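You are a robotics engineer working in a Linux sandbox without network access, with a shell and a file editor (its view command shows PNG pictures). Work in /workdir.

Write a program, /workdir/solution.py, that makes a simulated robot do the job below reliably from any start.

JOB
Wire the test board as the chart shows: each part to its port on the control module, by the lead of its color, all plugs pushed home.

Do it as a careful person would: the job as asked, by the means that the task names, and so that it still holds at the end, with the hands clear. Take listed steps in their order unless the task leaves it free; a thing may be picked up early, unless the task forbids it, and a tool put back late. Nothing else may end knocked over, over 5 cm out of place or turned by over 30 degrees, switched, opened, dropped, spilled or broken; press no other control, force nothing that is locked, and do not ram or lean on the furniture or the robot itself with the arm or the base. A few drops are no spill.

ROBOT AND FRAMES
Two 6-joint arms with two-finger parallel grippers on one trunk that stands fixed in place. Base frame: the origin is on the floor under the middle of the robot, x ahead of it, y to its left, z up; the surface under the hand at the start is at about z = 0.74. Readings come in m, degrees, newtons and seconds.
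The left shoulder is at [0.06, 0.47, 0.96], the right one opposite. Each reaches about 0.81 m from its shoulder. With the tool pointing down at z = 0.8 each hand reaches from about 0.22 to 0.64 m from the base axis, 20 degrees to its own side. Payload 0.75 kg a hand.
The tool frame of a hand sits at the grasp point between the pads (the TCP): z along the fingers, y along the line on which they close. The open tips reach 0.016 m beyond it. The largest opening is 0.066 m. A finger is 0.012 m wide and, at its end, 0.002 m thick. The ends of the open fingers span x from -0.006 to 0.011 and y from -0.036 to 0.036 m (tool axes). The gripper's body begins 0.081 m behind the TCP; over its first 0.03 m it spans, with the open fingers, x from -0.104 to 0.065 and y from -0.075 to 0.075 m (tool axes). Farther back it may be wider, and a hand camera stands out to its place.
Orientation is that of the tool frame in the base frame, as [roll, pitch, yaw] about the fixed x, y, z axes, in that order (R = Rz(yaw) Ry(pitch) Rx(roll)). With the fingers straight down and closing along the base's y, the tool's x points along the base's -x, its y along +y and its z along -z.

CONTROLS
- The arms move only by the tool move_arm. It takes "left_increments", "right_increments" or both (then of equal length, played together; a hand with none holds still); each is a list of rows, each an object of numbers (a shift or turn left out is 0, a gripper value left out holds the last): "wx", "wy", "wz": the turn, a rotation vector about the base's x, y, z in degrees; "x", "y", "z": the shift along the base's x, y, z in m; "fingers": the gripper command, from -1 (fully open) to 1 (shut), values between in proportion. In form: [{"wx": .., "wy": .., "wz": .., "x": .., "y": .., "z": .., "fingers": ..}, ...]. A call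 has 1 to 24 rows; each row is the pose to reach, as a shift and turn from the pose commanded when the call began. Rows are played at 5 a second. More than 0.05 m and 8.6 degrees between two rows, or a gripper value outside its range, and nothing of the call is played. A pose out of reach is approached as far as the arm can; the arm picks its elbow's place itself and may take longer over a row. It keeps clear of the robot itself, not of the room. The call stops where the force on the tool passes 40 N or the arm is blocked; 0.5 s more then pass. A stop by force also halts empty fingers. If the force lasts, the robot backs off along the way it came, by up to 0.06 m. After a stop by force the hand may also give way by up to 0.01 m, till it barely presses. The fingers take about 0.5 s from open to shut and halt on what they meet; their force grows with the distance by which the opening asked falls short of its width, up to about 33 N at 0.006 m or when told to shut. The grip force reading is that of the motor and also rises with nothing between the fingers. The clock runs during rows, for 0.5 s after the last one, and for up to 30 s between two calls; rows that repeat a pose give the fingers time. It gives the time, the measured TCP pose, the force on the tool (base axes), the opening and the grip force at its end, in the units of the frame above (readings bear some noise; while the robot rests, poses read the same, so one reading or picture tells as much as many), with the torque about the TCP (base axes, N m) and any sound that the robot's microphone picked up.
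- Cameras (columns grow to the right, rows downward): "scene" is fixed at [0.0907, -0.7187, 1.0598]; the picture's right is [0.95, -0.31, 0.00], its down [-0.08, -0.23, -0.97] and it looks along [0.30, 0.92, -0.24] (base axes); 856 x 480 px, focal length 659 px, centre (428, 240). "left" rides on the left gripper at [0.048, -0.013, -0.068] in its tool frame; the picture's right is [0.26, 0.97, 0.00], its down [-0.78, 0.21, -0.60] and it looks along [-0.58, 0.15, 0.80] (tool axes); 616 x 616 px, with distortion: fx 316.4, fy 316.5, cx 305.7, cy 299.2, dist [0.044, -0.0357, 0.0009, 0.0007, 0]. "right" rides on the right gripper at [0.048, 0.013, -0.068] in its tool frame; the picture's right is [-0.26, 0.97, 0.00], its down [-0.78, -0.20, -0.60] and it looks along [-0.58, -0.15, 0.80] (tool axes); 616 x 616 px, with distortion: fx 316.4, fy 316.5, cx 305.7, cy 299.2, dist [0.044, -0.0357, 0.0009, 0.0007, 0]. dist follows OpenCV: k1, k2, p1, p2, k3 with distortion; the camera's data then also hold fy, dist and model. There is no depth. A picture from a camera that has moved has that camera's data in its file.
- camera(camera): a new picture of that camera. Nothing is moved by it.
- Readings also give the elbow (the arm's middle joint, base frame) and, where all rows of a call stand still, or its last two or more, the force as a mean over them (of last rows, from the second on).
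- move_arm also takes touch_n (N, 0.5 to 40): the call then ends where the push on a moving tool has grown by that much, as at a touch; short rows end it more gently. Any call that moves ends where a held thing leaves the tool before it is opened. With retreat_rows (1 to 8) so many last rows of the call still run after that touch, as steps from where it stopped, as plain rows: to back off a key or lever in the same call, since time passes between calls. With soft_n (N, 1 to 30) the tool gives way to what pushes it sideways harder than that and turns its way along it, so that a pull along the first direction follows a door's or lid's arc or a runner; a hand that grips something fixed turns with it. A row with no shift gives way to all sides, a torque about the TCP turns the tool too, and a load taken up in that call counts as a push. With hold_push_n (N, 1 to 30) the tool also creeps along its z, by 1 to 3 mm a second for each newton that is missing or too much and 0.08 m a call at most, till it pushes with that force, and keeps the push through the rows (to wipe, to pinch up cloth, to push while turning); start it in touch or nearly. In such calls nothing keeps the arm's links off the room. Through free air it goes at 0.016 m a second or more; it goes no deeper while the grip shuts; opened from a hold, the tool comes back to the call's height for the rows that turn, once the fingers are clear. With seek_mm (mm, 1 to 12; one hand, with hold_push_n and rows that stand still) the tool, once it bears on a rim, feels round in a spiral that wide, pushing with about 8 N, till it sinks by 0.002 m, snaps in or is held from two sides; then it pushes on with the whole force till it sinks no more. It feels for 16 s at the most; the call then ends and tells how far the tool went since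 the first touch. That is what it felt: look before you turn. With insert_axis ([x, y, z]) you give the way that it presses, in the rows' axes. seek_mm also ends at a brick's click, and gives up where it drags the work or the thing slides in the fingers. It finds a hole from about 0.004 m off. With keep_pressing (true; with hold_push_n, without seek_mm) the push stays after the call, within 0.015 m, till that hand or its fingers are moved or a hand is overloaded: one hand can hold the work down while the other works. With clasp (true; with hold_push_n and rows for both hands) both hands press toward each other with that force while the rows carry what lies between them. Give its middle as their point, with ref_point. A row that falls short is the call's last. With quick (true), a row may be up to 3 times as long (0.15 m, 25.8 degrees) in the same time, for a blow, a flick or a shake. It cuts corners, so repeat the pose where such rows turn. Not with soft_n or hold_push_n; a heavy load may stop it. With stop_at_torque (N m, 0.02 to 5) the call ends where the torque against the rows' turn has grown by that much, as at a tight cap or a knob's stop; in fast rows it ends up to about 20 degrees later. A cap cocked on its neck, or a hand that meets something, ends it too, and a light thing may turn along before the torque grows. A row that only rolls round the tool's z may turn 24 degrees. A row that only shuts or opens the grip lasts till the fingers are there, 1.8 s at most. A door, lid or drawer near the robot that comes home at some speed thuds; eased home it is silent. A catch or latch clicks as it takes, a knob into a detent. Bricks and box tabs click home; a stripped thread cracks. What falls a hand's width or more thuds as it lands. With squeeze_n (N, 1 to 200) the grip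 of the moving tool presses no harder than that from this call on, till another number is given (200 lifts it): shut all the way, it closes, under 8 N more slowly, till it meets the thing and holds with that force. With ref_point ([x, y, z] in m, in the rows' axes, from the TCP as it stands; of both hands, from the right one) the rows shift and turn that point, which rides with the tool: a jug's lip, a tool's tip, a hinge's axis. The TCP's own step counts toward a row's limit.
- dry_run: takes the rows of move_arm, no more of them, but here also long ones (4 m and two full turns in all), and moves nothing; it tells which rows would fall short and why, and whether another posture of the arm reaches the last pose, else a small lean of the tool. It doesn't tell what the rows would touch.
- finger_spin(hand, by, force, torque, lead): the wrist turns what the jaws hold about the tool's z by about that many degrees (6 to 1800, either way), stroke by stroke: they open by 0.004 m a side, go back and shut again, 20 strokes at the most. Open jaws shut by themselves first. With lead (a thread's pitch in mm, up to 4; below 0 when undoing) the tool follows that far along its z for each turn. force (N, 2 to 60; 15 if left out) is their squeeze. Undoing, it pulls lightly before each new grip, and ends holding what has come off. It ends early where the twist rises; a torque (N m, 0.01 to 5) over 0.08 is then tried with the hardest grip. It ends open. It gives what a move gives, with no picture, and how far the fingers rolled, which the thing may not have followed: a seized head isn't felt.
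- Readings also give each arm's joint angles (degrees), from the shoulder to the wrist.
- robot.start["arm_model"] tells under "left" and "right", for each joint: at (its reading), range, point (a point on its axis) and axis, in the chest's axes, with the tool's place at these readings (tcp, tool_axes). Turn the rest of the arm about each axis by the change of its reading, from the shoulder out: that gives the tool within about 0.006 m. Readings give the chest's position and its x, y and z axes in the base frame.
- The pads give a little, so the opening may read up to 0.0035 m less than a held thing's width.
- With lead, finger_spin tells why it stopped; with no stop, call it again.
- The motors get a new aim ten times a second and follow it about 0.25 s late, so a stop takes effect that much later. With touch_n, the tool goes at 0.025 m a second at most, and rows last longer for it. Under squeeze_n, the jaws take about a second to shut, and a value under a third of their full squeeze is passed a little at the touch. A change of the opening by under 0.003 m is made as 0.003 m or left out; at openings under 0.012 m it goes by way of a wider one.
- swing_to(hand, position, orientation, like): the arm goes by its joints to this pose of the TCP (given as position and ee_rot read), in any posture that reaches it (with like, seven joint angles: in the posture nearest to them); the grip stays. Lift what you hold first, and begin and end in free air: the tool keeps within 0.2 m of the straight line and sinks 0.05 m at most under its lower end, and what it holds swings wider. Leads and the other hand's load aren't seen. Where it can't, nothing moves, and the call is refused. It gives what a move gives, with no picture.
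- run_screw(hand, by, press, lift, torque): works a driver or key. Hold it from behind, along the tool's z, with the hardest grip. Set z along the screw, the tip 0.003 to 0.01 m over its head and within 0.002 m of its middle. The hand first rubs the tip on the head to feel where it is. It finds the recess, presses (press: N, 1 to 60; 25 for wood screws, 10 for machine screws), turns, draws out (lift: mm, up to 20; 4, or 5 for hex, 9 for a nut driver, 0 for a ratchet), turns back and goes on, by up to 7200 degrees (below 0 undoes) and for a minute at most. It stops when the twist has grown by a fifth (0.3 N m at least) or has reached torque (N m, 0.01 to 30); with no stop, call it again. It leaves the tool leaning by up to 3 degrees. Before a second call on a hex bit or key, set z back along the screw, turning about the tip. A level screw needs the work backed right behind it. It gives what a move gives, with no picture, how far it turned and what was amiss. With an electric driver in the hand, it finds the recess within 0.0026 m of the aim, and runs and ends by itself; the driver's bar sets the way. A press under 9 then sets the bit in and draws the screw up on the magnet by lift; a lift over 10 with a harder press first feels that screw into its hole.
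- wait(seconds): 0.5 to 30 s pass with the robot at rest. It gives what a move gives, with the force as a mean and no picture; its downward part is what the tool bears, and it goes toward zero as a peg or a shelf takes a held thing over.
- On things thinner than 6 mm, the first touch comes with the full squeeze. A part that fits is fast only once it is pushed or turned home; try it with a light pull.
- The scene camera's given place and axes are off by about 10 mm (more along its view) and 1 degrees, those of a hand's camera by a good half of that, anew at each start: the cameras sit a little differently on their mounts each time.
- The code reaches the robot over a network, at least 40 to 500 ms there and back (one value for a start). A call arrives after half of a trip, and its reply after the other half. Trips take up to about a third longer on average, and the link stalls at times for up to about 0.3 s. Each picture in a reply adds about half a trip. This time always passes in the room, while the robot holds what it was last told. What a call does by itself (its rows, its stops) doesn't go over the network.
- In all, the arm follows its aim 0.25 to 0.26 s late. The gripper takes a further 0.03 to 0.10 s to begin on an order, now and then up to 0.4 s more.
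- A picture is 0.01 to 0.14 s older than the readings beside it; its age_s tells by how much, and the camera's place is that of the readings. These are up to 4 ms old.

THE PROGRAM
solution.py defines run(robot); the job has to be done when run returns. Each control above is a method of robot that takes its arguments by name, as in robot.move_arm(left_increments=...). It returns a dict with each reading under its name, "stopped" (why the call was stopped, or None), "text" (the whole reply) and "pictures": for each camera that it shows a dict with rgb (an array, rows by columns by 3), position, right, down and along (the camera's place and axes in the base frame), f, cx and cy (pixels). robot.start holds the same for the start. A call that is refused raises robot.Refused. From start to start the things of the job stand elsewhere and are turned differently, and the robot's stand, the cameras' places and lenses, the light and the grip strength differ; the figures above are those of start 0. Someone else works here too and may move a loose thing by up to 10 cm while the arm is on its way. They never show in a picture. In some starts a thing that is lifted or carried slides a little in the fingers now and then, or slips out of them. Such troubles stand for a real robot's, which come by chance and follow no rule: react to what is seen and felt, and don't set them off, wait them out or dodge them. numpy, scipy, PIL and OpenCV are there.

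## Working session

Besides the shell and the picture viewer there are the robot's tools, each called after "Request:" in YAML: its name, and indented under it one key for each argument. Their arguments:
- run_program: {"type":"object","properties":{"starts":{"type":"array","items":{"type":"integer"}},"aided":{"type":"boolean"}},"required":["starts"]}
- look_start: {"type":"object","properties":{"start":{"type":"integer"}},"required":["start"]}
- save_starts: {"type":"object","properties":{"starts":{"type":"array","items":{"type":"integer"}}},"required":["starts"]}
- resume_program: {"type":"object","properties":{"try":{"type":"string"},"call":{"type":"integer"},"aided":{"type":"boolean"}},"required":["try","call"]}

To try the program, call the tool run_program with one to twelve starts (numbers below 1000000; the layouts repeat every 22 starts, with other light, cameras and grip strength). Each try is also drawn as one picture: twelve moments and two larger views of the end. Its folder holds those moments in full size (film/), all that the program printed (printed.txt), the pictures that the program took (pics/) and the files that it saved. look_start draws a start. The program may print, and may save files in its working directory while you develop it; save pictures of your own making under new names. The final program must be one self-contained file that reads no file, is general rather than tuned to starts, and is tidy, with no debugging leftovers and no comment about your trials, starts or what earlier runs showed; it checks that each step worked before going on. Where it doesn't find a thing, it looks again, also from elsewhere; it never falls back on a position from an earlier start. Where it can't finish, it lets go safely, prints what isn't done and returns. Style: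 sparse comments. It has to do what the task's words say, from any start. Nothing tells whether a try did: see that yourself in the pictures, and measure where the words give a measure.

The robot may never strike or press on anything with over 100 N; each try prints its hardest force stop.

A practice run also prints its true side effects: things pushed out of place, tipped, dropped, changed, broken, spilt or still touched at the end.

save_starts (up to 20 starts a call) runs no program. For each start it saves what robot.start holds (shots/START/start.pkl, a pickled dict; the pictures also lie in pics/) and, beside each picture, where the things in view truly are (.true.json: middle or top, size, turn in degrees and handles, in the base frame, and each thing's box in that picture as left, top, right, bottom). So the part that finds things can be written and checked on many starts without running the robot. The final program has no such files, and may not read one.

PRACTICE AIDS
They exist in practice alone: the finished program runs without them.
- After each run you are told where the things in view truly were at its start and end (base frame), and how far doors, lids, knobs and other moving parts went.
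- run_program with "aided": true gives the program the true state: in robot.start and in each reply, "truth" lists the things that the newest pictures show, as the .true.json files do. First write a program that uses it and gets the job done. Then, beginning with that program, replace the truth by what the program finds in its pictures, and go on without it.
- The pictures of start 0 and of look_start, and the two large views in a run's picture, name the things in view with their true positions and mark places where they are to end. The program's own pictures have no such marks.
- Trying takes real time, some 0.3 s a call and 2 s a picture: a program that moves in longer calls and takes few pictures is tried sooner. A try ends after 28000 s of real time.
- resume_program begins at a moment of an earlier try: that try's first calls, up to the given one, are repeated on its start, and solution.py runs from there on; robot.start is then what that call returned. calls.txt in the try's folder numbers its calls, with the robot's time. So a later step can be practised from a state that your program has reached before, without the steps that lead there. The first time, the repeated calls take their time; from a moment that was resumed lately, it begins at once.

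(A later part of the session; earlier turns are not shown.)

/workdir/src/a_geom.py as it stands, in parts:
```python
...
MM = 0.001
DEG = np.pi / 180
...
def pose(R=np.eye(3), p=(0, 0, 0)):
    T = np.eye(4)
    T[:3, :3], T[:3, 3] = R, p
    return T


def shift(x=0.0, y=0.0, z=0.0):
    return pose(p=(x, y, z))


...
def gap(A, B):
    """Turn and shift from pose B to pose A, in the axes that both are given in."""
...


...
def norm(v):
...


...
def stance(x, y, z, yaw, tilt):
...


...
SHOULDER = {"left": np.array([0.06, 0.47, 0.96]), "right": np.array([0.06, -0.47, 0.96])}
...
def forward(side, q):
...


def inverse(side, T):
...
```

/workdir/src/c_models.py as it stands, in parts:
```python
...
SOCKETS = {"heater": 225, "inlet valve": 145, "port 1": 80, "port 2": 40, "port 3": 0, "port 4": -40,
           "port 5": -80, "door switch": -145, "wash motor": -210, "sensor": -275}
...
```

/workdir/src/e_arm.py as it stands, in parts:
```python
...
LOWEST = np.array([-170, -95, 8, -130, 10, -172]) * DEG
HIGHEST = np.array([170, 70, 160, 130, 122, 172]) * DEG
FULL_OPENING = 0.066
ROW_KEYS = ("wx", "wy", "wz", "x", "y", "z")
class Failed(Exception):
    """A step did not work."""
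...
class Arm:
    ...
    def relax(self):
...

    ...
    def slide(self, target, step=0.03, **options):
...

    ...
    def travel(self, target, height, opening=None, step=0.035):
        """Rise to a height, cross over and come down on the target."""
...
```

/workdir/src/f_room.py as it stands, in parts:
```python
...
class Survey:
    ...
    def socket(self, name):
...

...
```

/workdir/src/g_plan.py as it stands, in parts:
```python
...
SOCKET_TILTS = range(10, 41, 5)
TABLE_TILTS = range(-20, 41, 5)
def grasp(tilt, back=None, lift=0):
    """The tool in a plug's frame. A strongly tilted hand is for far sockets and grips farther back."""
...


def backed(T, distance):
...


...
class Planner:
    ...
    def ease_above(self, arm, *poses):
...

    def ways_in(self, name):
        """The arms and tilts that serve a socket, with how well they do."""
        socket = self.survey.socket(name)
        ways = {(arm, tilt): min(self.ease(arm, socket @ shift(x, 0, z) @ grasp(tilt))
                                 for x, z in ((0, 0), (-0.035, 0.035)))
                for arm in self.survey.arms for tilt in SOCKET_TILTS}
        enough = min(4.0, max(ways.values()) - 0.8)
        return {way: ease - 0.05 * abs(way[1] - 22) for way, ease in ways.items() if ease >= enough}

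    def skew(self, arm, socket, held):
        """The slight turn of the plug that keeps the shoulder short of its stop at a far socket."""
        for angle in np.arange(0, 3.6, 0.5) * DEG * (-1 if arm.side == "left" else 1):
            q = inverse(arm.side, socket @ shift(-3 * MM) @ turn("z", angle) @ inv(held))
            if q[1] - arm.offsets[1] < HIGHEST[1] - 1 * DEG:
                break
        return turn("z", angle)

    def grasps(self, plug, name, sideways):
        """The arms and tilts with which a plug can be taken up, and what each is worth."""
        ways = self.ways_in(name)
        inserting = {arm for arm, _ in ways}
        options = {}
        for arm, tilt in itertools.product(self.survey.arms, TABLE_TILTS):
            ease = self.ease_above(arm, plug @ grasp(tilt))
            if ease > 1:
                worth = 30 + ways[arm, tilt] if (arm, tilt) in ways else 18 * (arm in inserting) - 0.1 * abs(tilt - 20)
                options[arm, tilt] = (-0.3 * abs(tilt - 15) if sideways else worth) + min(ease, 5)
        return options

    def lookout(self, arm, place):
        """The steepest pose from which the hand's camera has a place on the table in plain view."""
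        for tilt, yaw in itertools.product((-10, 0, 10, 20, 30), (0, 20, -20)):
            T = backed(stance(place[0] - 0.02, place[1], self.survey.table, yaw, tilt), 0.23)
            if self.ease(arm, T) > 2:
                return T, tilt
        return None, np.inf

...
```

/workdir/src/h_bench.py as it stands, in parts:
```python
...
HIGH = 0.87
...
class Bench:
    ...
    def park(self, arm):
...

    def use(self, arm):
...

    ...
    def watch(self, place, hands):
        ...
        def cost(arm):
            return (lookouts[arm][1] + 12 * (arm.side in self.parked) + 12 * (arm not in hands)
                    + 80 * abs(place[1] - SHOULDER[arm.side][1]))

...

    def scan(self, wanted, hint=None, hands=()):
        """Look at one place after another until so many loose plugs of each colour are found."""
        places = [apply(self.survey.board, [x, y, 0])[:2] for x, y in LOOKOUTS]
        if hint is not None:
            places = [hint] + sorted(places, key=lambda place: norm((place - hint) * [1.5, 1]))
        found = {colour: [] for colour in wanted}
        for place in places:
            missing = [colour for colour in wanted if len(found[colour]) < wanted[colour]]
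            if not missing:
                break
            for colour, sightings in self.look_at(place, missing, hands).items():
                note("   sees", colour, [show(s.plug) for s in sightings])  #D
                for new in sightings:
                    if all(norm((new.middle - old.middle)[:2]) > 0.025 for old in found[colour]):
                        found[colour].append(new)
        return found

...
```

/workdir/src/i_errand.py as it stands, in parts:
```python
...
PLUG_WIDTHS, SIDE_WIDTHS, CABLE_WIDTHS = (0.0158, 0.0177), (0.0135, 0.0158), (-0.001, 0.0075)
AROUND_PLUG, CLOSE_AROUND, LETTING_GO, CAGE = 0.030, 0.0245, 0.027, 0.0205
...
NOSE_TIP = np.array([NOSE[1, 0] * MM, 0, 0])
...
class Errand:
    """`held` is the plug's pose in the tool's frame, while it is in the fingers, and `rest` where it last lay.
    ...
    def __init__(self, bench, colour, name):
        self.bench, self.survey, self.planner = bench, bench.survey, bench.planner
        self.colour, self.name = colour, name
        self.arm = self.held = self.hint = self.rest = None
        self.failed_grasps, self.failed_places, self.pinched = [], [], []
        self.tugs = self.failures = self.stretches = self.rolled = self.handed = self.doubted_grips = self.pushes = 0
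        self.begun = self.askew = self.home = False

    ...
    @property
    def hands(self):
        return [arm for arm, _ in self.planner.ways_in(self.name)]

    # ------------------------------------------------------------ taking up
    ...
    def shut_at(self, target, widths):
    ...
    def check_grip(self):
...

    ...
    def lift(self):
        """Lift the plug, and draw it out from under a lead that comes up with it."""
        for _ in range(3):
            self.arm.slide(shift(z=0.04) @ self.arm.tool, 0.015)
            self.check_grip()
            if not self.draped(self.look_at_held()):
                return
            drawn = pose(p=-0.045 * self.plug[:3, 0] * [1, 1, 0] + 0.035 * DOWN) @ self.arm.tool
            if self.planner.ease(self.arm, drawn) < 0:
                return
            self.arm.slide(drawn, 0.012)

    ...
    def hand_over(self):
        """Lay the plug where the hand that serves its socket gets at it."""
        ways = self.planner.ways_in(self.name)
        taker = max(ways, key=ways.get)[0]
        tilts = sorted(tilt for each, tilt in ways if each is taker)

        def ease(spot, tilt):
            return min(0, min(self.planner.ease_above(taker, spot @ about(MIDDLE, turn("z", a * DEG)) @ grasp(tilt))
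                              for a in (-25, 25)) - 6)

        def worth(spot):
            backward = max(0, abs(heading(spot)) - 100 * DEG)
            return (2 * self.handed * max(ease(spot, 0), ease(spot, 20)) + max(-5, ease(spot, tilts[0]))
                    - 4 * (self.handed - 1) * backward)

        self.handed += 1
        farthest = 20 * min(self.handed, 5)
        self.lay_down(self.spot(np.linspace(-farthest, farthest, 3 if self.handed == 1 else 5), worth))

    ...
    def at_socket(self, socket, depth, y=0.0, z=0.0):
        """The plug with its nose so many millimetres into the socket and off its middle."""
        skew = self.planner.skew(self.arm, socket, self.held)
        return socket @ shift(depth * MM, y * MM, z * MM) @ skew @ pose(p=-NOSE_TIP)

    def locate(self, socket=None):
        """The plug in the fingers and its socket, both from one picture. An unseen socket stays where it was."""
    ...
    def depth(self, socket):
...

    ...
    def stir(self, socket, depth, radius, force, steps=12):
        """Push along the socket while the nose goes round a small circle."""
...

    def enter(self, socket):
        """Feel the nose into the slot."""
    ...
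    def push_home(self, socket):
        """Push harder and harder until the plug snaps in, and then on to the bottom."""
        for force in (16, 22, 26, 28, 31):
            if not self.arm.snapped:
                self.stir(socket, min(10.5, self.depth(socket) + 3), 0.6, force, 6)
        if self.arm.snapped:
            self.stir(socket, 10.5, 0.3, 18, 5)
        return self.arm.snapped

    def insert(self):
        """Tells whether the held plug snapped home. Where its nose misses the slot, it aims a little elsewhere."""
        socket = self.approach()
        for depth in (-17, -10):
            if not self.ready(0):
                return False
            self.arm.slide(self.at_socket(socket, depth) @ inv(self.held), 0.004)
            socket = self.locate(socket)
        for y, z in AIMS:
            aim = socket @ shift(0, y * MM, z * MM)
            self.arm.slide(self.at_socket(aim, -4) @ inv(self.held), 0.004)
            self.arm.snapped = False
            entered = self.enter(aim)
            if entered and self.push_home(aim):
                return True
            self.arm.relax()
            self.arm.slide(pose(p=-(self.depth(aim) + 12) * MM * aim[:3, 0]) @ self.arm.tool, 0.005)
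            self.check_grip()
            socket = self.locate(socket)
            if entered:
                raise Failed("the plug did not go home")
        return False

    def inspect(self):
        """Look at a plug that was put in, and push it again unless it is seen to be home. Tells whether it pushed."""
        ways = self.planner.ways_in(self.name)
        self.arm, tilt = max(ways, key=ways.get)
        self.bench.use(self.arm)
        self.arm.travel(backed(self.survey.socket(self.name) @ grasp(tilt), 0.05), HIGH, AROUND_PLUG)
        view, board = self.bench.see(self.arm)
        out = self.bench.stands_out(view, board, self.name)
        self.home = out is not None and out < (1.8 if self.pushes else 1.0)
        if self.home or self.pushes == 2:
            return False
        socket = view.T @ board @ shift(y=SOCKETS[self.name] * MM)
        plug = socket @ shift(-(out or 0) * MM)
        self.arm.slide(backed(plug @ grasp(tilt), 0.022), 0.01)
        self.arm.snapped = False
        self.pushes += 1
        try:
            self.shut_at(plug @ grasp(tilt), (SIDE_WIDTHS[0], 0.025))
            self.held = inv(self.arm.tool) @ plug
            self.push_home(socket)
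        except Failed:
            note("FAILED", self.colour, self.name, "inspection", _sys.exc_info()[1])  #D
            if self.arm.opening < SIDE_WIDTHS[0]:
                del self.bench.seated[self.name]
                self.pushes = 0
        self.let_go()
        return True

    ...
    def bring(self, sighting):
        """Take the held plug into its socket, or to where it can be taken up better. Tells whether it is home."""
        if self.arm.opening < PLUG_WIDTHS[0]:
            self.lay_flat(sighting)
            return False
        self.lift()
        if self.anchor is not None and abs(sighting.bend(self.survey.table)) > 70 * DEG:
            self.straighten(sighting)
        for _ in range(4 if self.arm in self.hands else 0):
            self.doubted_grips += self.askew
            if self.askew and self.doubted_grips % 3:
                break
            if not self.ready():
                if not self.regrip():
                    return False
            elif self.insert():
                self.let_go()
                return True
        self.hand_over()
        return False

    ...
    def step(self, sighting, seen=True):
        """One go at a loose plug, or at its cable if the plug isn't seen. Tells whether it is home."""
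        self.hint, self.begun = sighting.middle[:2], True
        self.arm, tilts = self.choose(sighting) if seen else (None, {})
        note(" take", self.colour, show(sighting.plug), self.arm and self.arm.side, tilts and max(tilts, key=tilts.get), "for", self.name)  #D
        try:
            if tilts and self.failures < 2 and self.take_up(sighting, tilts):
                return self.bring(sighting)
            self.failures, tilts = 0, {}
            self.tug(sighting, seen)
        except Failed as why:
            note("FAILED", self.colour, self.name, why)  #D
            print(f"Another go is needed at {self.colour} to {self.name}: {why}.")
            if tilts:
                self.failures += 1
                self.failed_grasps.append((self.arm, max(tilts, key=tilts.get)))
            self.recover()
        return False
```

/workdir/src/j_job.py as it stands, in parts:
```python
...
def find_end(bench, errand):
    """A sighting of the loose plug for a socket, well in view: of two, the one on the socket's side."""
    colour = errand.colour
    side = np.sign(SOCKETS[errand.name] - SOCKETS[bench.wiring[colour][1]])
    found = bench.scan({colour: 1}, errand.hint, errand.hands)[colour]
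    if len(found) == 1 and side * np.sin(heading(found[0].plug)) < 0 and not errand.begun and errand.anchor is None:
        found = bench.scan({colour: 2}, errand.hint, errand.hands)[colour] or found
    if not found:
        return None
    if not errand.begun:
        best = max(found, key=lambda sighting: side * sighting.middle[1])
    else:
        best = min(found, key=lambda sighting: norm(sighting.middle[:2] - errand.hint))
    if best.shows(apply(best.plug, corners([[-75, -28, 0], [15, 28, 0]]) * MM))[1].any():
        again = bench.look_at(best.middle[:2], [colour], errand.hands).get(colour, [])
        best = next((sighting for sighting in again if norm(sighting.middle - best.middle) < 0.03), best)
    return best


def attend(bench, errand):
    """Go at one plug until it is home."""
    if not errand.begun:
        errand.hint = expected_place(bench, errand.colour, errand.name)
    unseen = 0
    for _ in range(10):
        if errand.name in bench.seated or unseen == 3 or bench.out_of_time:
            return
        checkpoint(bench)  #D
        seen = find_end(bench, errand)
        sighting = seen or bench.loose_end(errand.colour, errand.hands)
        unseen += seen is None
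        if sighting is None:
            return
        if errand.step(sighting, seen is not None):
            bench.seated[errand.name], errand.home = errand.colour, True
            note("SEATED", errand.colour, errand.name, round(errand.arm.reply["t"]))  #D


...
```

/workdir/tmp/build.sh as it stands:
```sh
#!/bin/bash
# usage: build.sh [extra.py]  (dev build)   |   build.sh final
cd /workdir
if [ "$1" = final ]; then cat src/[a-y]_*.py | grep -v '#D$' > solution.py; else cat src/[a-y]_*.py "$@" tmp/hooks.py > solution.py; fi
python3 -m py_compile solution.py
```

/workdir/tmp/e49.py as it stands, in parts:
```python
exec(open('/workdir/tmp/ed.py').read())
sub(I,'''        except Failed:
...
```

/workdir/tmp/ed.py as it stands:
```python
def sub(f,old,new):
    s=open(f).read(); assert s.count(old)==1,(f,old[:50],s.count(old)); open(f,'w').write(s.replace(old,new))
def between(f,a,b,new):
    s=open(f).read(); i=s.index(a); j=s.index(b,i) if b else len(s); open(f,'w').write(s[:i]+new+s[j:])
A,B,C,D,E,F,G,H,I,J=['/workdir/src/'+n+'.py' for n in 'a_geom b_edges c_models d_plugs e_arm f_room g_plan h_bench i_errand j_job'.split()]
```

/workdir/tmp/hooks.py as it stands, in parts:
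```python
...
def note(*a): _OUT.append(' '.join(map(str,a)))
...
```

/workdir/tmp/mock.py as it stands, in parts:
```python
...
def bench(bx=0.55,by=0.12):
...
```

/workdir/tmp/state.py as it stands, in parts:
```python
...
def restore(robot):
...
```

```bash
cd /workdir && cat > tmp/t2.py <<'E'
def run(robot):
    b=restore(robot); a=b.arms['right']
    S=b.survey.socket('port 5')
    a.slide(backed(a.tool,0.03),0.02)
    for tilt in (40,30,20,10):
        for P in (S@grasp(tilt), S@shift(0.02)@grasp(tilt)):
            q=inverse('right',P); T=forward('right',q-a.offsets)
            g=gap(T,forward('right',a.read))
            r=robot.dry_run(right_increments=[dict(zip(ROW_KEYS,map(float,np.r_[g[:3]/DEG,g[3:]])))])
            print(tilt,((q-a.offsets)/DEG).round(1),r['text'][:400].replace('\n',' | '))
    for x,y,tilt in ((0.44,-0.01,20),(0.45,0.0,10),(0.46,0.02,10),(0.46,0.035,10)):
        T=stance(x,y,0.80,0,tilt)
        st=a.travel(T,0.84)
        print((x,y,tilt),st,'want',((inverse('right',T)-a.offsets)/DEG).round(1),'got',(a.read/DEG).round(1),a.reply['right_joint angles'],(gap(a.tool,T)*U).round(1),a.reply['right_ft_force'])
        print('   ',[l for l in a.reply['text'].split('\n') if 'row' in l or 'stopp' in l])
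E
tmp/build.sh tmp/state.py tmp/t2.py
```

```text
(no output)
```

Request:
resume_program:
  try: "035_start150"
  call: 392

```text
start 150: the program ran to its end; ended at 833 s after 13 calls; force stops 2, the hardest at 45 N; side effects: none; picture: runs/038_start150/film.png
truly, at the start (base frame, m): yellow lead middle [0.405, 0.149, 0.743]; yellow plug middle [0.405, 0.356, 0.748], turned -2.0 degrees; yellow plug middle [0.397, -0.057, 0.748], turned 173.0 degrees; red lead middle [0.349, 0.112, 0.743]; red plug middle [0.348, 0.318, 0.748], turned 0.0 degrees; red plug middle [0.349, -0.094, 0.748], turned -180.0 degrees; white lead middle [0.386, 0.008, 0.743]; white plug middle [0.389, 0.214, 0.748], turned 0.0 degrees; white plug middle [0.381, -0.198, 0.748], turned 179.0 degrees; blue lead middle [0.426, 0.09, 0.743]; blue plug middle [0.421, 0.296, 0.748], turned 3.0 degrees; blue plug middle [0.433, -0.116, 0.748], turned -175.0 degrees; green lead middle [0.464, 0.019, 0.743]; green plug middle [0.457, 0.225, 0.748], turned 2.0 degrees; green plug middle [0.47, -0.187, 0.748], turned -178.0 degrees
truly, at the end (base frame, m): yellow lead middle [0.431, -0.055, 0.76]; yellow plug middle [0.539, -0.011, 0.78], turned -86.0 degrees; yellow plug middle [0.54, -0.075, 0.78], turned -87.0 degrees; red lead middle [0.444, 0.187, 0.764]; red plug middle [0.541, 0.295, 0.78], turned -89.0 degrees; red plug middle [0.541, 0.071, 0.78], turned -92.0 degrees; white lead middle [0.452, -0.097, 0.759]; white plug middle [0.541, 0.031, 0.78], turned -91.0 degrees; white plug middle [0.541, -0.205, 0.78], turned -90.0 degrees; blue lead middle [0.432, 0.179, 0.759]; blue plug middle [0.541, 0.215, 0.78], turned -91.0 degrees; blue plug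 middle [0.541, 0.15, 0.78], turned -89.0 degrees; green lead middle [0.456, -0.02, 0.755]; green plug middle [0.54, 0.111, 0.78], turned -92.0 degrees; green plug middle [0.54, -0.139, 0.779], turned -91.0 degrees; thumb nut middle [0.56, 0.541, 0.864], turned -90.0 degrees
40 [ 52.7  72.   39.4 -40.9  52.   76.3] every row is in reach
40 [ 51.1  75.5  32.2 -38.5  53.8  71.6] every row is in reach
30 [ 50.2  76.1  26.8 -25.2  61.2  61. ] every row is in reach
30 [ 48.7  82.7  13.6 -23.2  66.6  56.2] every row is in reach
20 [ 47.6  88.2  -0.3 -13.4  80.2  49.3] every row is in reach
20 [ 46.3  88.2  -0.3 -13.1  79.9  48. ] every row is in reach
10 [45.2 87.4 -0.3 -5.4 87.2 45.6] every row is in reach
10 [44.  87.5 -0.3 -5.3 87.  44.4] every row is in reach
(0.44, -0.01, 20) False want [ 54.3  63.8  45.7 -17.5  61.7  63.9] got [ 54.1  63.6  45.4 -17.3  61.9  63.9] [54.1, 52.4, 0.0, 56.5, -17.3, 62.0, 63.8] [ 0.3  0.  -0.2  1.1  0.5  2.9] [0.3, 1.8, 2.0]
    []
(0.45, 0.0, 10) False want [51.3 73.3 25.  -6.5 77.1 54.3] got [51.2 73.  25.5 -6.8 76.5 53.9] [51.2, 61.9, 0.0, 36.6, -6.7, 76.6, 53.9] [ 0.  -0.4  0.4  1.3 -0.3  0.5] [1.0, 1.1, 2.6]
    []
(0.46, 0.02, 10) False want [51.7 86.  -0.3 -6.2 89.7 52.9] got [51.7 81.8  9.1 -5.8 84.8 53.9] [51.7, 70.9, 0.0, 19.6, -5.8, 85.2, 53.8] [ 0.1  0.6 -0.3 -7.7 -6.2 -6. ] [-3.5, -3.7, -1.0]
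    []
(0.46, 0.035, 10) False want [52.5 86.  -0.3 -6.3 89.7 53.7] got [51.7 80.8  4.8 -5.6 89.7 52.9] [51.7, 69.8, 0.0, 15.7, -5.7, 89.9, 52.8] [  0.3   0.5   0.   -7.6 -21.4  26.4] [-2.8, -3.6, 1.6]
    ['right hand out of reach, approached as far as the arm can: row 2 (row 2: joint 2 at its end (1 is at the shoulder); short by 0.018 m and 0.0 degrees)']
```

```bash
cd /workdir && cat tmp/push.py && cat > tmp/push2.py <<'E'
import glob,re,collections
rows=[]
for f in sorted(glob.glob('runs/0[23]*_start*/trace.txt')):
    if f.split('/')[1][:3] not in ('026','028','031','034'): continue
    L=open(f).read().split('\n'); last=None; snap=None; blocked=0
    for l in L:
        m=re.match(r'\s+press (\S+) \[(.*?)\] \[(.*?)\] \[(.*?)\] (\S+)',l)
        if 'snap' in l and 'call' in l: snap=True
        if 'blocked' in l: blocked+=1
        if m:
            if snap is True: snap=(float(m[1]),float(m[5]),[float(x) for x in m[3].split()],m[4])
        if l.startswith('SEATED'):
            if isinstance(snap,tuple): rows.append((f.split('/')[1],l.split(None,2)[2].rsplit(None,1)[0],*snap,blocked))
            snap=None; blocked=0
import numpy as np
for lo,hi in ((0,55),(55,62),(62,66),(66,68.5),(68.5,90)):
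    R=[r for r in rows if lo<=r[3]<hi]
    print(lo,hi,len(R),sorted(collections.Counter(r[2] for r in R).items()),'blocked',sum(r[-1]>0 for r in R),'|yaw|',np.mean([abs(r[4][2]) for r in R]).round(1))
by=collections.defaultdict(list)
for r in rows: by[r[0]].append(r)
for k,R in by.items():
    if max(r[2] for r in R)>=26: print(k,[(r[1][-6:],int(r[2]),int(r[3])) for r in R])
E
python3 tmp/push2.py
```

```text
import re,glob,collections,sys
levels=collections.Counter(); per=collections.defaultdict(list)
for f in sorted(glob.glob('/workdir/runs/0[23]*_start*/trace.txt')):
    run=f.split('/')[-2]
    if run[:3] not in ('022','026','028','029','030','031','034'): continue
    cur=[];name=None
    for l in open(f):
        s=l.strip()
        if s.startswith('take'): name=s.split('for ')[-1]; cur=[]
        if s.startswith('press') or 'snap' in s or 'stopped' in s: cur.append(s)
        if s.startswith('SEATED'):
            k=[i for i,c in enumerate(cur) if 'snap' in c]
            nxt=[c for c in cur[k[-1]:] if c.startswith('press')] if k else []
            lv=int(nxt[0].split()[1]) if nxt else -1
            levels[lv]+=1; per[run].append(lv)
            if lv>=26 and len(sys.argv)>1: print(run,name,lv,[c[6:].split(']')[0]+']'+c.split(']')[2]+']'+c.split()[-1] for c in cur if c.startswith('press')][-4:-1])
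        if s.startswith('FAILED') and 'go home' in s:
            print(run,name,'FAIL'); [print('     ',c[:150]) for c in cur[-9:]]
print(sorted(levels.items()))
print(collections.Counter(tuple(sorted(v)[len(v)//2:len(v)//2+1]) for v in per.values()))
0 55 227 [(11.0, 5), (16.0, 171), (22.0, 45), (26.0, 3), (28.0, 2), (31.0, 1)] blocked 1 |yaw| 0.3
55 62 127 [(11.0, 9), (16.0, 95), (22.0, 20), (26.0, 3)] blocked 2 |yaw| 0.4
62 66 80 [(11.0, 1), (16.0, 67), (22.0, 12)] blocked 3 |yaw| 0.4
66 68.5 12 [(11.0, 2), (16.0, 7), (22.0, 2), (26.0, 1)] blocked 1 |yaw| 0.3
68.5 90 32 [(6.0, 1), (16.0, 16), (22.0, 8), (26.0, 7)] blocked 12 |yaw| 2.6
026_start66 [(' motor', 16, 55), ('port 2', 16, 48), (' valve', 26, 39), ('port 1', 22, 43), ('sensor', 16, 50), ('port 4', 16, 57), ('heater', 22, 35), ('port 3', 16, 52), ('switch', 16, 64), ('port 5', 16, 59)]
026_start81 [(' motor', 16, 57), (' valve', 16, 51), ('port 1', 16, 57), ('sensor', 11, 54), ('port 4', 26, 68), ('switch', 16, 62), ('port 5', 16, 69), ('heater', 28, 47), ('port 2', 16, 57)]
026_start86 [(' motor', 16, 58), ('port 2', 16, 61), (' valve', 16, 50), ('port 1', 16, 54), ('sensor', 16, 51), ('port 4', 16, 67), ('heater', 22, 44), ('port 3', 16, 62), ('switch', 16, 61), ('port 5', 26, 69)]
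028_start105 [(' motor', 16, 62), ('port 2', 16, 59), (' valve', 16, 48), ('port 1', 16, 49), ('sensor', 16, 55), ('port 4', 22, 61), ('heater', 16, 41), ('port 3', 16, 59), ('switch', 16, 69), ('port 5', 26, 66)]
028_start106 [(' motor', 16, 62), ('port 2', 16, 60), (' valve', 22, 49), ('port 1', 16, 55), ('sensor', 26, 51), ('port 4', 16, 68), ('heater', 16, 43), ('port 3', 16, 62), ('switch', 22, 62), ('port 5', 26, 70)]
028_start107 [(' motor', 16, 58), ('port 2', 16, 61), (' valve', 16, 48), ('port 1', 26, 55), ('sensor', 16, 50), ('port 4', 16, 69), ('heater', 16, 46), ('port 3', 16, 65), ('switch', 16, 62), ('port 5', 26, 69)]
028_start81 [(' motor', 16, 57), ('port 2', 16, 61), (' valve', 16, 50), ('port 1', 26, 55), ('sensor', 16, 54), ('port 4', 16, 68), ('heater', 16, 45), ('port 3', 16, 62), ('switch', 16, 62), ('port 5', 22, 69)]
028_start94 [(' motor', 16, 60), ('port 2', 16, 60), (' valve', 16, 49), ('port 1', 22, 55), ('sensor', 22, 52), ('heater', 16, 44), ('port 3', 16, 61), ('switch', 11, 62), ('port 5', 26, 70)]
031_start115 [(' motor', 16, 63), ('port 2', 16, 46), (' valve', 16, 39), ('port 1', 16, 42), ('sensor', 16, 56), ('port 4', 16, 54), ('heater', 31, 35), ('port 3', 16, 48), ('switch', 16, 65), ('port 5', 16, 59)]
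031_start119 [(' motor', 11, 61), ('port 2', 16, 43), (' valve', 16, 37), ('port 1', 22, 41), ('sensor', 16, 56), ('port 4', 16, 52), ('heater', 28, 33), ('port 3', 16, 48), ('switch', 6, 70), ('port 5', 16, 57)]
034_start139 [(' motor', 22, 65), ('port 2', 22, 51), (' valve', 22, 46), ('port 1', 16, 48), ('sensor', 16, 63), ('port 4', 16, 56), ('heater', 16, 41), ('port 3', 16, 57), ('switch', 26, 69), ('port 5', 22, 61)]
034_start146 [(' motor', 16, 67), ('port 2', 16, 51), (' valve', 16, 46), ('port 1', 22, 48), ('sensor', 16, 60), ('port 4', 16, 62), ('heater', 16, 41), ('port 3', 16, 54), ('switch', 26, 69), ('port 5', 16, 62)]
034_start147 [(' motor', 26, 57), ('port 2', 16, 61), (' valve', 16, 51), ('port 1', 16, 54), ('sensor', 26, 54), ('port 4', 16, 68), ('heater', 16, 45), ('port 3', 22, 62), ('switch', 16, 69), ('port 5', 22, 70)]
```

```bash
cd /workdir && cat > tmp/e50.py <<'E'
exec(open('/workdir/tmp/ed.py').read())
sub(E,"HIGHEST = np.array([170, 70, 160,","HIGHEST = np.array([170, 78, 160,")
between(G,"    def skew(self","    def grasps(self","")
sub(I,'''        skew = self.planner.skew(self.arm, socket, self.held)
        return socket @ shift(depth * MM, y * MM, z * MM) @ skew @ pose(p=-NOSE_TIP)
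''','''        return socket @ shift(depth * MM, y * MM, z * MM) @ pose(p=-NOSE_TIP)
''')
sub(I,"self.begun = self.askew = self.home = False","self.begun = self.askew = self.clicked = self.home = False")
sub(I,'''        if self.arm.snapped:
            self.stir(socket, 10.5, 0.3, 18, 5)
        return self.arm.snapped
''','''        if self.arm.snapped:
            self.stir(socket, 10.5, 0.3, 18, 5)
        self.arm.relax()
        self.clicked |= self.arm.snapped
        return self.arm.snapped
''')
sub(I,'''"""Tells whether the held plug snapped home. Where its nose misses the slot, it aims a little elsewhere."""''',
 '''"""Tells whether the held plug sticks in its socket. Where its nose misses, it aims a little elsewhere."""''')
sub(I,'''            self.arm.snapped = False
            entered = self.enter(aim)
''','''            self.arm.snapped = self.clicked = False
            entered = self.enter(aim)
''')
sub(I,'''            self.check_grip()
            socket = self.locate(socket)
            if entered:
                raise Failed("the plug did not go home")
        return False
''','''            if entered and (self.arm.snapped or self.arm.opening < SIDE_WIDTHS[0]):
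                return True
            self.check_grip()
            socket = self.locate(socket)
            if self.depth(socket) > 3:
                return True
            if entered:
                raise Failed("the plug did not go home")
        return False
''')
sub(I,'''out < (1.8 if self.pushes else 1.0)
        if self.home or self.pushes == 2:''','''out < (1.8 if self.pushes and self.clicked else 1.0)
        if self.home or self.pushes == 4:''')
sub(I,"or to where it can be taken up better. Tells whether it is home.","or to where it can be taken up better. Tells whether it is in.")
sub(I,"or at its cable if the plug isn't seen. Tells whether it is home.","or at its cable if the plug isn't seen. Tells whether it is in its socket.")
sub(J,'''            bench.seated[errand.name], errand.home = errand.colour, True
''','''            bench.seated[errand.name], errand.home = errand.colour, errand.clicked
''')
sub(J,'''round(errand.arm.reply["t"]))  #D
''','''round(errand.arm.reply["t"]), *["UNCLICKED"] * (not errand.clicked))  #D
            if not errand.clicked:
                errand.inspect()
''')
E
python3 tmp/e50.py && cat tmp/mock.py | head -40; grep -n "class Survey" -A40 src/f_room.py
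```

```text
import sys,pickle,time; sys.path.insert(0,'/workdir')
import numpy as np, solution as S
from solution import *
class R:
    start=pickle.load(open('/workdir/shots/0/start.pkl','rb')); Refused=Exception
def bench(bx=0.55,by=0.12):
    b=Bench(R()); b.survey.state[12:14]=bx,by; return b
def holding(b,side,x,y,h,tilt=15,colour='yellow',name='port 5'):
    e=Errand(b,colour,name); e.arm=b.arms[side]; P=lying([x,y,0.748],h*DEG); g=grasp(tilt,None,4)
    e.arm.read=inverse(side,P@g); e.held=inv(g); return e
3:class Survey:
4-    """Kalman filter over the joint offsets of both arms and the board's place and heading."""
5-
6-    def __init__(self, arms):
7-        self.arms = arms
8-        self.state = np.r_[np.zeros(12), 0.5, 0.1, TABLE + SOCKET_HEIGHT, 0]
9-        joints = np.array([0.8, 1, 1.2, 3.5, 2.5, 3.5]) * DEG
10-        self.cov = np.diag(np.r_[joints, joints, 0.3, 0.3, 0.005, 10 * DEG] ** 2)
11-
12-    @property
13-    def board(self):
14-        return flat(*self.state[12:])
15-
16-    @property
17-    def table(self):
18-        return self.state[14] - SOCKET_HEIGHT
19-
20-    def socket(self, name):
21-        return self.board @ shift(y=SOCKETS[name] * MM)
22-
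23-    def add(self, arm, view, fit):
24-        """Learn from a fit of the board, unless it contradicts what is known."""
25-        mine = np.arange(6) + 6 * self.arms.index(arm)
26-        cov = self.cov.copy()
27-        cov[mine, mine] += (0.08 * DEG) ** 2
28-        noise = (np.linalg.inv(fit.info + np.diag([10.0] * 3 + [100.0] * 3))
29-                 + np.diag([0.35 * DEG] * 3 + [1.2 * MM] * 3) ** 2)
30-
31-        def miss(x):
32-            seen = arm.mount @ inv(forward(arm.side, arm.read + x[mine])) @ flat(*x[12:])
33-            return untwist(inv(fit.T @ fit.to_pivot) @ seen @ fit.to_pivot)
34-
35-        x = self.state
36-        for _ in range(3):
37-            e = miss(x)
38-            H = np.array([miss(x + 1e-6 * d) - e for d in np.eye(len(x))]).T / 1e-6
39-            surprise = e + H @ (self.state - x)
40-            S = H @ cov @ H.T + noise
41-            gain = cov @ H.T @ np.linalg.inv(S)
42-            x = self.state - gain @ surprise
43-        if surprise @ np.linalg.solve(S, surprise) > 60:
```

```bash
cd /workdir && cat > tmp/e51.py <<'E'
exec(open('/workdir/tmp/ed.py').read())
sub(I,'''            if self.depth(socket) > 3:
                return True
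            if entered:
                raise Failed("the plug did not go home")
''','''            if entered and self.depth(socket) < 3:
                raise Failed("the plug did not go home")
            if entered:
                return True
''')
E
python3 tmp/e51.py && tmp/build.sh && cat > tmp/w1.py <<'E'
exec(open('/workdir/tmp/mock.py').read())
for bx in (0.5,0.55):
  for by in (0.02,0.07,0.12,0.17):
    print(bx,by)
    for lim in (70,78):
        S.HIGHEST[1]=lim*DEG
        b=bench(bx-0.008,by); out=[]
        for n in SOCKETS:
            w=b.planner.ways_in(n); s=''
            for side in ('left','right'):
                t=[t for a,t in w if a.side==side]
                if t: s+='%s%d-%d'%(side[0].upper(),min(t),max(t))
            a,t=max(w,key=w.get); out.append('%s:%s*%s%d'%(n[-2:],s,a.side[0],t))
        print('  ',lim,' '.join(out))
E
python3 tmp/w1.py
```

```text
0.5 0.02
   70 er:L10-40*l20 ve:L10-40*l20  1:L10-40*l20  2:L10-40*l20  3:L30-40*l40  4:R30-40*r40  5:R10-40*r20 ch:R10-40*r20 or:R10-40*r20 or:R10-40*r20
   78 er:L10-40*l20 ve:L10-40*l20  1:L10-40*l20  2:L10-40*l20  3:L15-40R30-40*l20  4:L30-40R15-40*r20  5:R10-40*r20 ch:R10-40*r20 or:R10-40*r20 or:R10-40*r20
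0.5 0.07
   70 er:L10-40*l20 ve:L10-40*l20  1:L10-40*l20  2:L10-40*l20  3:L10-40*l20  4:L25-40*l35  5:R35-40*r40 ch:R10-40*r20 or:R10-40*r20 or:R10-40*r20
   78 er:L10-40*l20 ve:L10-40*l20  1:L10-40*l20  2:L10-40*l20  3:L10-40*l20  4:L10-40R40-40*l20  5:L25-40R15-40*r25 ch:R10-40*r20 or:R10-40*r20 or:R10-40*r20
0.5 0.12
   70 er:L10-40*l20 ve:L10-40*l20  1:L10-40*l20  2:L10-40*l20  3:L10-40*l20  4:L10-40*l20  5:L20-40*l30 ch:R25-40*r40 or:R10-40*r20 or:R10-40*r20
   78 er:L10-40*l20 ve:L10-40*l20  1:L10-40*l20  2:L10-40*l20  3:L10-40*l20  4:L10-40*l20  5:L10-40*l20 ch:L35-40R10-40*r20 or:R10-40*r20 or:R10-40*r20
0.5 0.17
   70 er:L10-20*l20 ve:L10-40*l20  1:L10-40*l20  2:L10-40*l20  3:L10-40*l20  4:L10-40*l20  5:L10-40*l20 ch:L25-40*l40 or:R20-40*r30 or:R10-40*r20
   78 er:L10-20*l20 ve:L10-40*l20  1:L10-40*l20  2:L10-40*l20  3:L10-40*l20  4:L10-40*l20  5:L10-40*l20 ch:L10-40R35-40*l20 or:R10-40*r20 or:R10-40*r20
0.55 0.02
   70 er:L10-40*l20 ve:L10-40*l20  1:L15-40*l25  2:L30-40*l40  3:L40-40*l40  4:R40-40*r40  5:R30-40*r40 ch:R10-40*r20 or:R10-40*r20 or:R10-40*r20
   78 er:L10-40*l20 ve:L10-40*l20  1:L10-40*l20  2:L15-40*l20  3:L30-40*l40  4:R30-40*r40  5:R15-40*r20 ch:R10-40*r20 or:R10-40*r20 or:R10-40*r20
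0.55 0.07
   70 er:L10-40*l20 ve:L10-40*l20  1:L10-40*l20  2:L15-40*l20  3:L25-40*l35  4:L40-40*l40  5:R40-40*r40 ch:R25-40*r30 or:R10-40*r20 or:R10-40*r20
   78 er:L10-40*l20 ve:L10-40*l20  1:L10-40*l20  2:L10-40*l20  3:L15-40*l20  4:L25-40*l30  5:R35-40*r40 ch:R10-40*r20 or:R10-40*r20 or:R10-40*r20
0.55 0.12
   70 er:L10-40*l20 ve:L10-40*l20  1:L10-40*l20  2:L10-40*l20  3:L10-40*l20  4:L20-40*l30  5:L40-40*l40 ch:R40-40*r40 or:R20-40*r25 or:R10-40*r20
   78 er:L10-40*l20 ve:L10-40*l20  1:L10-40*l20  2:L10-40*l20  3:L10-40*l20  4:L10-40*l20  5:L20-40*l30 ch:R30-40*r35 or:R10-40*r20 or:R10-40*r20
0.55 0.17
   70 er:L10-25*l20 ve:L10-40*l20  1:L10-40*l20  2:L10-40*l20  3:L10-40*l20  4:L10-40*l20  5:L20-40*l25 ch:L40-40*l40 or:R40-40*r40 or:R15-40*r20
   78 er:L10-25*l20 ve:L10-40*l20  1:L10-40*l20  2:L10-40*l20  3:L10-40*l20  4:L10-40*l20  5:L10-40*l20 ch:L30-40*l35 or:R20-40*r30 or:R10-40*r20
```

```bash
cd /workdir && cat > tmp/e52.py <<'E'
exec(open('/workdir/tmp/ed.py').read())
between(G,"    def ways_in(self","    def lookout(self",'''    def hand_for(self, name):
        """The arm that serves a socket."""
        return min(self.survey.arms, key=lambda arm: norm(self.survey.socket(name)[:3, 3] - SHOULDER[arm.side]))

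    def ways_in(self, name):
        """The tilts of the hand that serve a socket, with how well they do."""
        socket, arm = self.survey.socket(name), self.hand_for(name)
        ways = {tilt: min(self.ease(arm, socket @ shift(x, 0, z) @ grasp(tilt)) for x, z in ((0, 0), (-0.035, 0.035)))
                for tilt in SOCKET_TILTS}
        enough = min(4.0, max(ways.values()) - 0.8)
        return {tilt: ease - 0.05 * abs(tilt - 22) for tilt, ease in ways.items() if ease >= enough}

    def grasps(self, plug, name, sideways):
        """The arms and tilts with which a plug can be taken up, and what each is worth."""
        hand, ways, options = self.hand_for(name), self.ways_in(name), {}
        for arm, tilt in itertools.product(self.survey.arms, TABLE_TILTS):
            ease = self.ease_above(arm, plug @ grasp(tilt))
            if ease > 1:
                worth = 30 + ways[tilt] if arm is hand and tilt in ways else 18 * (arm is hand) - 0.1 * abs(tilt - 20)
                options[arm, tilt] = (-0.3 * abs(tilt - 15) if sideways else worth) + min(ease, 5)
        return options

''')
sub(I,'''    def hands(self):
        return [arm for arm, _ in self.planner.ways_in(self.name)]
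''','''    def hand(self):
        return self.planner.hand_for(self.name)

    @property
    def best_grasp(self):
        ways = self.planner.ways_in(self.name)
        return grasp(max(ways, key=ways.get))
''')
sub(I,'''        ways = self.planner.ways_in(self.name)
        taker = max(ways, key=ways.get)[0]
        tilts = sorted(tilt for each, tilt in ways if each is taker)
''','''        taker, least_tilt = self.hand, min(self.planner.ways_in(self.name))
''')
sub(I,"ease(spot, tilts[0])","ease(spot, least_tilt)")
sub(I,'''        ways = self.planner.ways_in(self.name)
        grip = grasp(max((way for way in ways if way[0] is self.arm), key=ways.get)[1])
''','''        grip = self.best_grasp
''')
sub(I,'''        ways = self.planner.ways_in(self.name)
        self.arm, tilt = max(ways, key=ways.get)
        self.bench.use(self.arm)
        self.arm.travel(backed(self.survey.socket(self.name) @ grasp(tilt), 0.05), HIGH, AROUND_PLUG)
''','''        self.arm, grip = self.hand, self.best_grasp
        self.bench.use(self.arm)
        self.arm.travel(backed(self.survey.socket(self.name) @ grip, 0.05), HIGH, AROUND_PLUG)
''')
sub(I,"self.arm.slide(backed(plug @ grasp(tilt), 0.022), 0.01)","self.arm.slide(backed(plug @ grip, 0.022), 0.01)")
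sub(I,"self.shut_at(plug @ grasp(tilt), (SIDE_WIDTHS[0], 0.025))","self.shut_at(plug @ grip, (SIDE_WIDTHS[0], 0.025))")
sub(I,"range(4 if self.arm in self.hands else 0)","range(4 if self.arm is self.hand else 0)")
s=open(H).read()
s=s.replace("(arm not in hands)","(arm is not hand)").replace("hands=()","hand=None")
import re
s=re.sub(r"\bhands\b","hand",s); open(H,'w').write(s)
s=open(J).read(); open(J,'w').write(s.replace("errand.hands","errand.hand"))
E
python3 tmp/e52.py && grep -n "hands\b" src/*.py; grep -n "\bhand\b" src/h_bench.py src/j_job.py; diff -r old/src_035 src | head -220
```

```text
src/h_bench.py:46:        """Learn how the hand's camera sits, from the picture that shows the fingers best."""
src/h_bench.py:123:    def watch(self, place, hand):
src/h_bench.py:126:            return (lookouts[arm][1] + 12 * (arm.side in self.parked) + 12 * (arm is not hand)
src/h_bench.py:143:    def look_at(self, place, colours, hand):
src/h_bench.py:145:        view, masks = self.watch(place, hand)
src/h_bench.py:167:    def loose_end(self, colour, hand):
src/h_bench.py:171:            view, masks = (None, None) if plug is None else self.watch(apply(plug, [-0.08, 0, 0])[:2], hand)
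src/h_bench.py:180:    def scan(self, wanted, hint=None, hand=None):
src/h_bench.py:190:            for colour, sightings in self.look_at(place, missing, hand).items():
src/j_job.py:18:    found = bench.scan({colour: 1}, errand.hint, errand.hand)[colour]
src/j_job.py:20:        found = bench.scan({colour: 2}, errand.hint, errand.hand)[colour] or found
src/j_job.py:28:        again = bench.look_at(best.middle[:2], [colour], errand.hand).get(colour, [])
src/j_job.py:43:        sighting = seen or bench.loose_end(errand.colour, errand.hand)
diff -r old/src_035/e_arm.py src/e_arm.py
7c7
< HIGHEST = np.array([170, 70, 160, 130, 122, 172]) * DEG
---
> HIGHEST = np.array([170, 78, 160, 130, 122, 172]) * DEG
diff -r old/src_035/g_plan.py src/g_plan.py
83a84,87
>     def hand_for(self, name):
>         """The arm that serves a socket."""
>         return min(self.survey.arms, key=lambda arm: norm(self.survey.socket(name)[:3, 3] - SHOULDER[arm.side]))
> 
85,89c89,92
<         """The arms and tilts that serve a socket, with how well they do."""
<         socket = self.survey.socket(name)
<         ways = {(arm, tilt): min(self.ease(arm, socket @ shift(x, 0, z) @ grasp(tilt))
<                                  for x, z in ((0, 0), (-0.035, 0.035)))
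<                 for arm in self.survey.arms for tilt in SOCKET_TILTS}
---
>         """The tilts of the hand that serve a socket, with how well they do."""
>         socket, arm = self.survey.socket(name), self.hand_for(name)
>         ways = {tilt: min(self.ease(arm, socket @ shift(x, 0, z) @ grasp(tilt)) for x, z in ((0, 0), (-0.035, 0.035)))
>                 for tilt in SOCKET_TILTS}
91,99c94
<         return {way: ease - 0.05 * abs(way[1] - 22) for way, ease in ways.items() if ease >= enough}
< 
<     def skew(self, arm, socket, held):
<         """The slight turn of the plug that keeps the shoulder short of its stop at a far socket."""
<         for angle in np.arange(0, 3.6, 0.5) * DEG * (-1 if arm.side == "left" else 1):
<             q = inverse(arm.side, socket @ shift(-3 * MM) @ turn("z", angle) @ inv(held))
<             if q[1] - arm.offsets[1] < HIGHEST[1] - 1 * DEG:
<                 break
<         return turn("z", angle)
---
>         return {tilt: ease - 0.05 * abs(tilt - 22) for tilt, ease in ways.items() if ease >= enough}
103,105c98
<         ways = self.ways_in(name)
<         inserting = {arm for arm, _ in ways}
<         options = {}
---
>         hand, ways, options = self.hand_for(name), self.ways_in(name), {}
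109c102
<                 worth = 30 + ways[arm, tilt] if (arm, tilt) in ways else 18 * (arm in inserting) - 0.1 * abs(tilt - 20)
---
>                 worth = 30 + ways[tilt] if arm is hand and tilt in ways else 18 * (arm is hand) - 0.1 * abs(tilt - 20)
diff -r old/src_035/h_bench.py src/h_bench.py
123c123
<     def watch(self, place, hands):
---
>     def watch(self, place, hand):
126c126
<             return (lookouts[arm][1] + 12 * (arm.side in self.parked) + 12 * (arm not in hands)
---
>             return (lookouts[arm][1] + 12 * (arm.side in self.parked) + 12 * (arm is not hand)
143c143
<     def look_at(self, place, colours, hands):
---
>     def look_at(self, place, colours, hand):
145c145
<         view, masks = self.watch(place, hands)
---
>         view, masks = self.watch(place, hand)
167c167
<     def loose_end(self, colour, hands):
---
>     def loose_end(self, colour, hand):
171c171
<             view, masks = (None, None) if plug is None else self.watch(apply(plug, [-0.08, 0, 0])[:2], hands)
---
>             view, masks = (None, None) if plug is None else self.watch(apply(plug, [-0.08, 0, 0])[:2], hand)
180c180
<     def scan(self, wanted, hint=None, hands=()):
---
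>     def scan(self, wanted, hint=None, hand=None):
190c190
<             for colour, sightings in self.look_at(place, missing, hands).items():
---
>             for colour, sightings in self.look_at(place, missing, hand).items():
diff -r old/src_035/i_errand.py src/i_errand.py
31c31
<         self.begun = self.askew = self.home = False
---
>         self.begun = self.askew = self.clicked = self.home = False
46,47c46,52
<     def hands(self):
<         return [arm for arm, _ in self.planner.ways_in(self.name)]
---
>     def hand(self):
>         return self.planner.hand_for(self.name)
> 
>     @property
>     def best_grasp(self):
>         ways = self.planner.ways_in(self.name)
>         return grasp(max(ways, key=ways.get))
299,301c304
<         ways = self.planner.ways_in(self.name)
<         taker = max(ways, key=ways.get)[0]
<         tilts = sorted(tilt for each, tilt in ways if each is taker)
---
>         taker, least_tilt = self.hand, min(self.planner.ways_in(self.name))
309c312
<             return (2 * self.handed * max(ease(spot, 0), ease(spot, 20)) + max(-5, ease(spot, tilts[0]))
---
>             return (2 * self.handed * max(ease(spot, 0), ease(spot, 20)) + max(-5, ease(spot, least_tilt))
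321,322c324
<         ways = self.planner.ways_in(self.name)
<         grip = grasp(max((way for way in ways if way[0] is self.arm), key=ways.get)[1])
---
>         grip = self.best_grasp
358,359c360
<         skew = self.planner.skew(self.arm, socket, self.held)
<         return socket @ shift(depth * MM, y * MM, z * MM) @ skew @ pose(p=-NOSE_TIP)
---
>         return socket @ shift(depth * MM, y * MM, z * MM) @ pose(p=-NOSE_TIP)
415a417,418
>         self.arm.relax()
>         self.clicked |= self.arm.snapped
419c422
<         """Tells whether the held plug snapped home. Where its nose misses the slot, it aims a little elsewhere."""
---
>         """Tells whether the held plug sticks in its socket. Where its nose misses, it aims a little elsewhere."""
429c432
<             self.arm.snapped = False
---
>             self.arm.snapped = self.clicked = False
434a438,439
>             if entered and (self.arm.snapped or self.arm.opening < SIDE_WIDTHS[0]):
>                 return True
437c442
<             if entered:
---
>             if entered and self.depth(socket) < 3:
438a444,445
>             if entered:
>                 return True
443,444c450
<         ways = self.planner.ways_in(self.name)
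<         self.arm, tilt = max(ways, key=ways.get)
---
>         self.arm, grip = self.hand, self.best_grasp
446c452
<         self.arm.travel(backed(self.survey.socket(self.name) @ grasp(tilt), 0.05), HIGH, AROUND_PLUG)
---
>         self.arm.travel(backed(self.survey.socket(self.name) @ grip, 0.05), HIGH, AROUND_PLUG)
449,450c455,456
<         self.home = out is not None and out < (1.8 if self.pushes else 1.0)
<         if self.home or self.pushes == 2:
---
>         self.home = out is not None and out < (1.8 if self.pushes and self.clicked else 1.0)
>         if self.home or self.pushes == 4:
454c460
<         self.arm.slide(backed(plug @ grasp(tilt), 0.022), 0.01)
---
>         self.arm.slide(backed(plug @ grip, 0.022), 0.01)
458c464
<             self.shut_at(plug @ grasp(tilt), (SIDE_WIDTHS[0], 0.025))
---
>             self.shut_at(plug @ grip, (SIDE_WIDTHS[0], 0.025))
487c493
<         """Take the held plug into its socket, or to where it can be taken up better. Tells whether it is home."""
---
>         """Take the held plug into its socket, or to where it can be taken up better. Tells whether it is in."""
494c500
<         for _ in range(4 if self.arm in self.hands else 0):
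---
>         for _ in range(4 if self.arm is self.hand else 0):
518c524
<         """One go at a loose plug, or at its cable if the plug isn't seen. Tells whether it is home."""
---
>         """One go at a loose plug, or at its cable if the plug isn't seen. Tells whether it is in its socket."""
diff -r old/src_035/j_job.py src/j_job.py
18c18
<     found = bench.scan({colour: 1}, errand.hint, errand.hands)[colour]
---
>     found = bench.scan({colour: 1}, errand.hint, errand.hand)[colour]
20c20
<         found = bench.scan({colour: 2}, errand.hint, errand.hands)[colour] or found
---
>         found = bench.scan({colour: 2}, errand.hint, errand.hand)[colour] or found
28c28
<         again = bench.look_at(best.middle[:2], [colour], errand.hands).get(colour, [])
---
>         again = bench.look_at(best.middle[:2], [colour], errand.hand).get(colour, [])
43c43
<         sighting = seen or bench.loose_end(errand.colour, errand.hands)
---
>         sighting = seen or bench.loose_end(errand.colour, errand.hand)
48,49c48,51
<             bench.seated[errand.name], errand.home = errand.colour, True
<             note("SEATED", errand.colour, errand.name, round(errand.arm.reply["t"]))  #D
---
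>             bench.seated[errand.name], errand.home = errand.colour, errand.clicked
>             note("SEATED", errand.colour, errand.name, round(errand.arm.reply["t"]), *["UNCLICKED"] * (not errand.clicked))  #D
>             if not errand.clicked:
>                 errand.inspect()
```

```bash
cd /workdir && sed -i 's/self.pushes == 4:/self.pushes == 3:/' src/i_errand.py && cat > tmp/t3.py <<'E'
def run(robot):
    b=restore(robot); e=Errand(b,'yellow','port 5'); e.arm=b.arms['right']
    note('ways',{t:round(v,1) for t,v in b.planner.ways_in('port 5').items()})
    b.seated['port 5']='yellow'
    for _ in range(5):
        if not e.inspect(): break
    print(e.home,e.pushes,e.clicked)
    b.park(e.arm)
E
tmp/build.sh tmp/state.py tmp/t3.py
```

```text
(no output)
```

Request:
resume_program:
  try: "035_start150"
  call: 392

```text
start 150: the program ran to its end; ended at 847 s after 13 calls; force stops 0; side effects: none; picture: runs/039_start150/film.png
truly, at the start (base frame, m): yellow lead middle [0.405, 0.149, 0.743]; yellow plug middle [0.405, 0.356, 0.748], turned -2.0 degrees; yellow plug middle [0.397, -0.057, 0.748], turned 173.0 degrees; red lead middle [0.349, 0.112, 0.743]; red plug middle [0.348, 0.318, 0.748], turned 0.0 degrees; red plug middle [0.349, -0.094, 0.748], turned -180.0 degrees; white lead middle [0.386, 0.008, 0.743]; white plug middle [0.389, 0.214, 0.748], turned 0.0 degrees; white plug middle [0.381, -0.198, 0.748], turned 179.0 degrees; blue lead middle [0.426, 0.09, 0.743]; blue plug middle [0.421, 0.296, 0.748], turned 3.0 degrees; blue plug middle [0.433, -0.116, 0.748], turned -175.0 degrees; green lead middle [0.464, 0.019, 0.743]; green plug middle [0.457, 0.225, 0.748], turned 2.0 degrees; green plug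 middle [0.47, -0.187, 0.748], turned -178.0 degrees
truly, at the end (base frame, m): yellow lead middle [0.432, -0.05, 0.76]; yellow plug middle [0.541, -0.01, 0.78], turned -90.0 degrees; yellow plug middle [0.54, -0.075, 0.78], turned -87.0 degrees; red lead middle [0.444, 0.187, 0.764]; red plug middle [0.541, 0.295, 0.78], turned -89.0 degrees; red plug middle [0.541, 0.071, 0.78], turned -92.0 degrees; white lead middle [0.452, -0.097, 0.759]; white plug middle [0.541, 0.031, 0.78], turned -91.0 degrees; white plug middle [0.541, -0.205, 0.78], turned -90.0 degrees; blue lead middle [0.432, 0.179, 0.759]; blue plug middle [0.541, 0.215, 0.78], turned -91.0 degrees; blue plug middle [0.541, 0.15, 0.78], turned -89.0 degrees; green lead middle [0.456, -0.02, 0.755]; green plug middle [0.54, 0.111, 0.78], turned -92.0 degrees; green plug middle [0.54, -0.139, 0.779], turned -91.0 degrees; thumb nut middle [0.56, 0.541, 0.864], turned -90.0 degrees
True 1 True
```

```bash
cd /workdir && cat runs/039_start150/trace.txt | cut -c1-200
```

```text
ways {35: 3.8, 40: 5.1}
      [call 2 pic 0 right]
  check port 5 (1.0, 101, array([ 0.3,  1. ,  3.8, -1.8, -0.4,  0.2]))
   miss [-0.6  0.2 -0.5] [-6.3, -7.9, 2.8]
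  grip 0.0166
      [call 6] heard: snap
   press 16 [10.9  1.  -0.4] [-0.1 -0.5  0.2] [-8.9, 7.3, -7.0] 72.7
   press 18 [11.   1.1 -0.3] [ 0.1 -0.3  0.1] [-17.4, -2.2, -5.6] 72.7
      [call 12 pic 1 right]
  check port 5 (0.98, 100, array([ 0.1,  0.8, -0.2,  0.6,  0.2,  0.1]))
```

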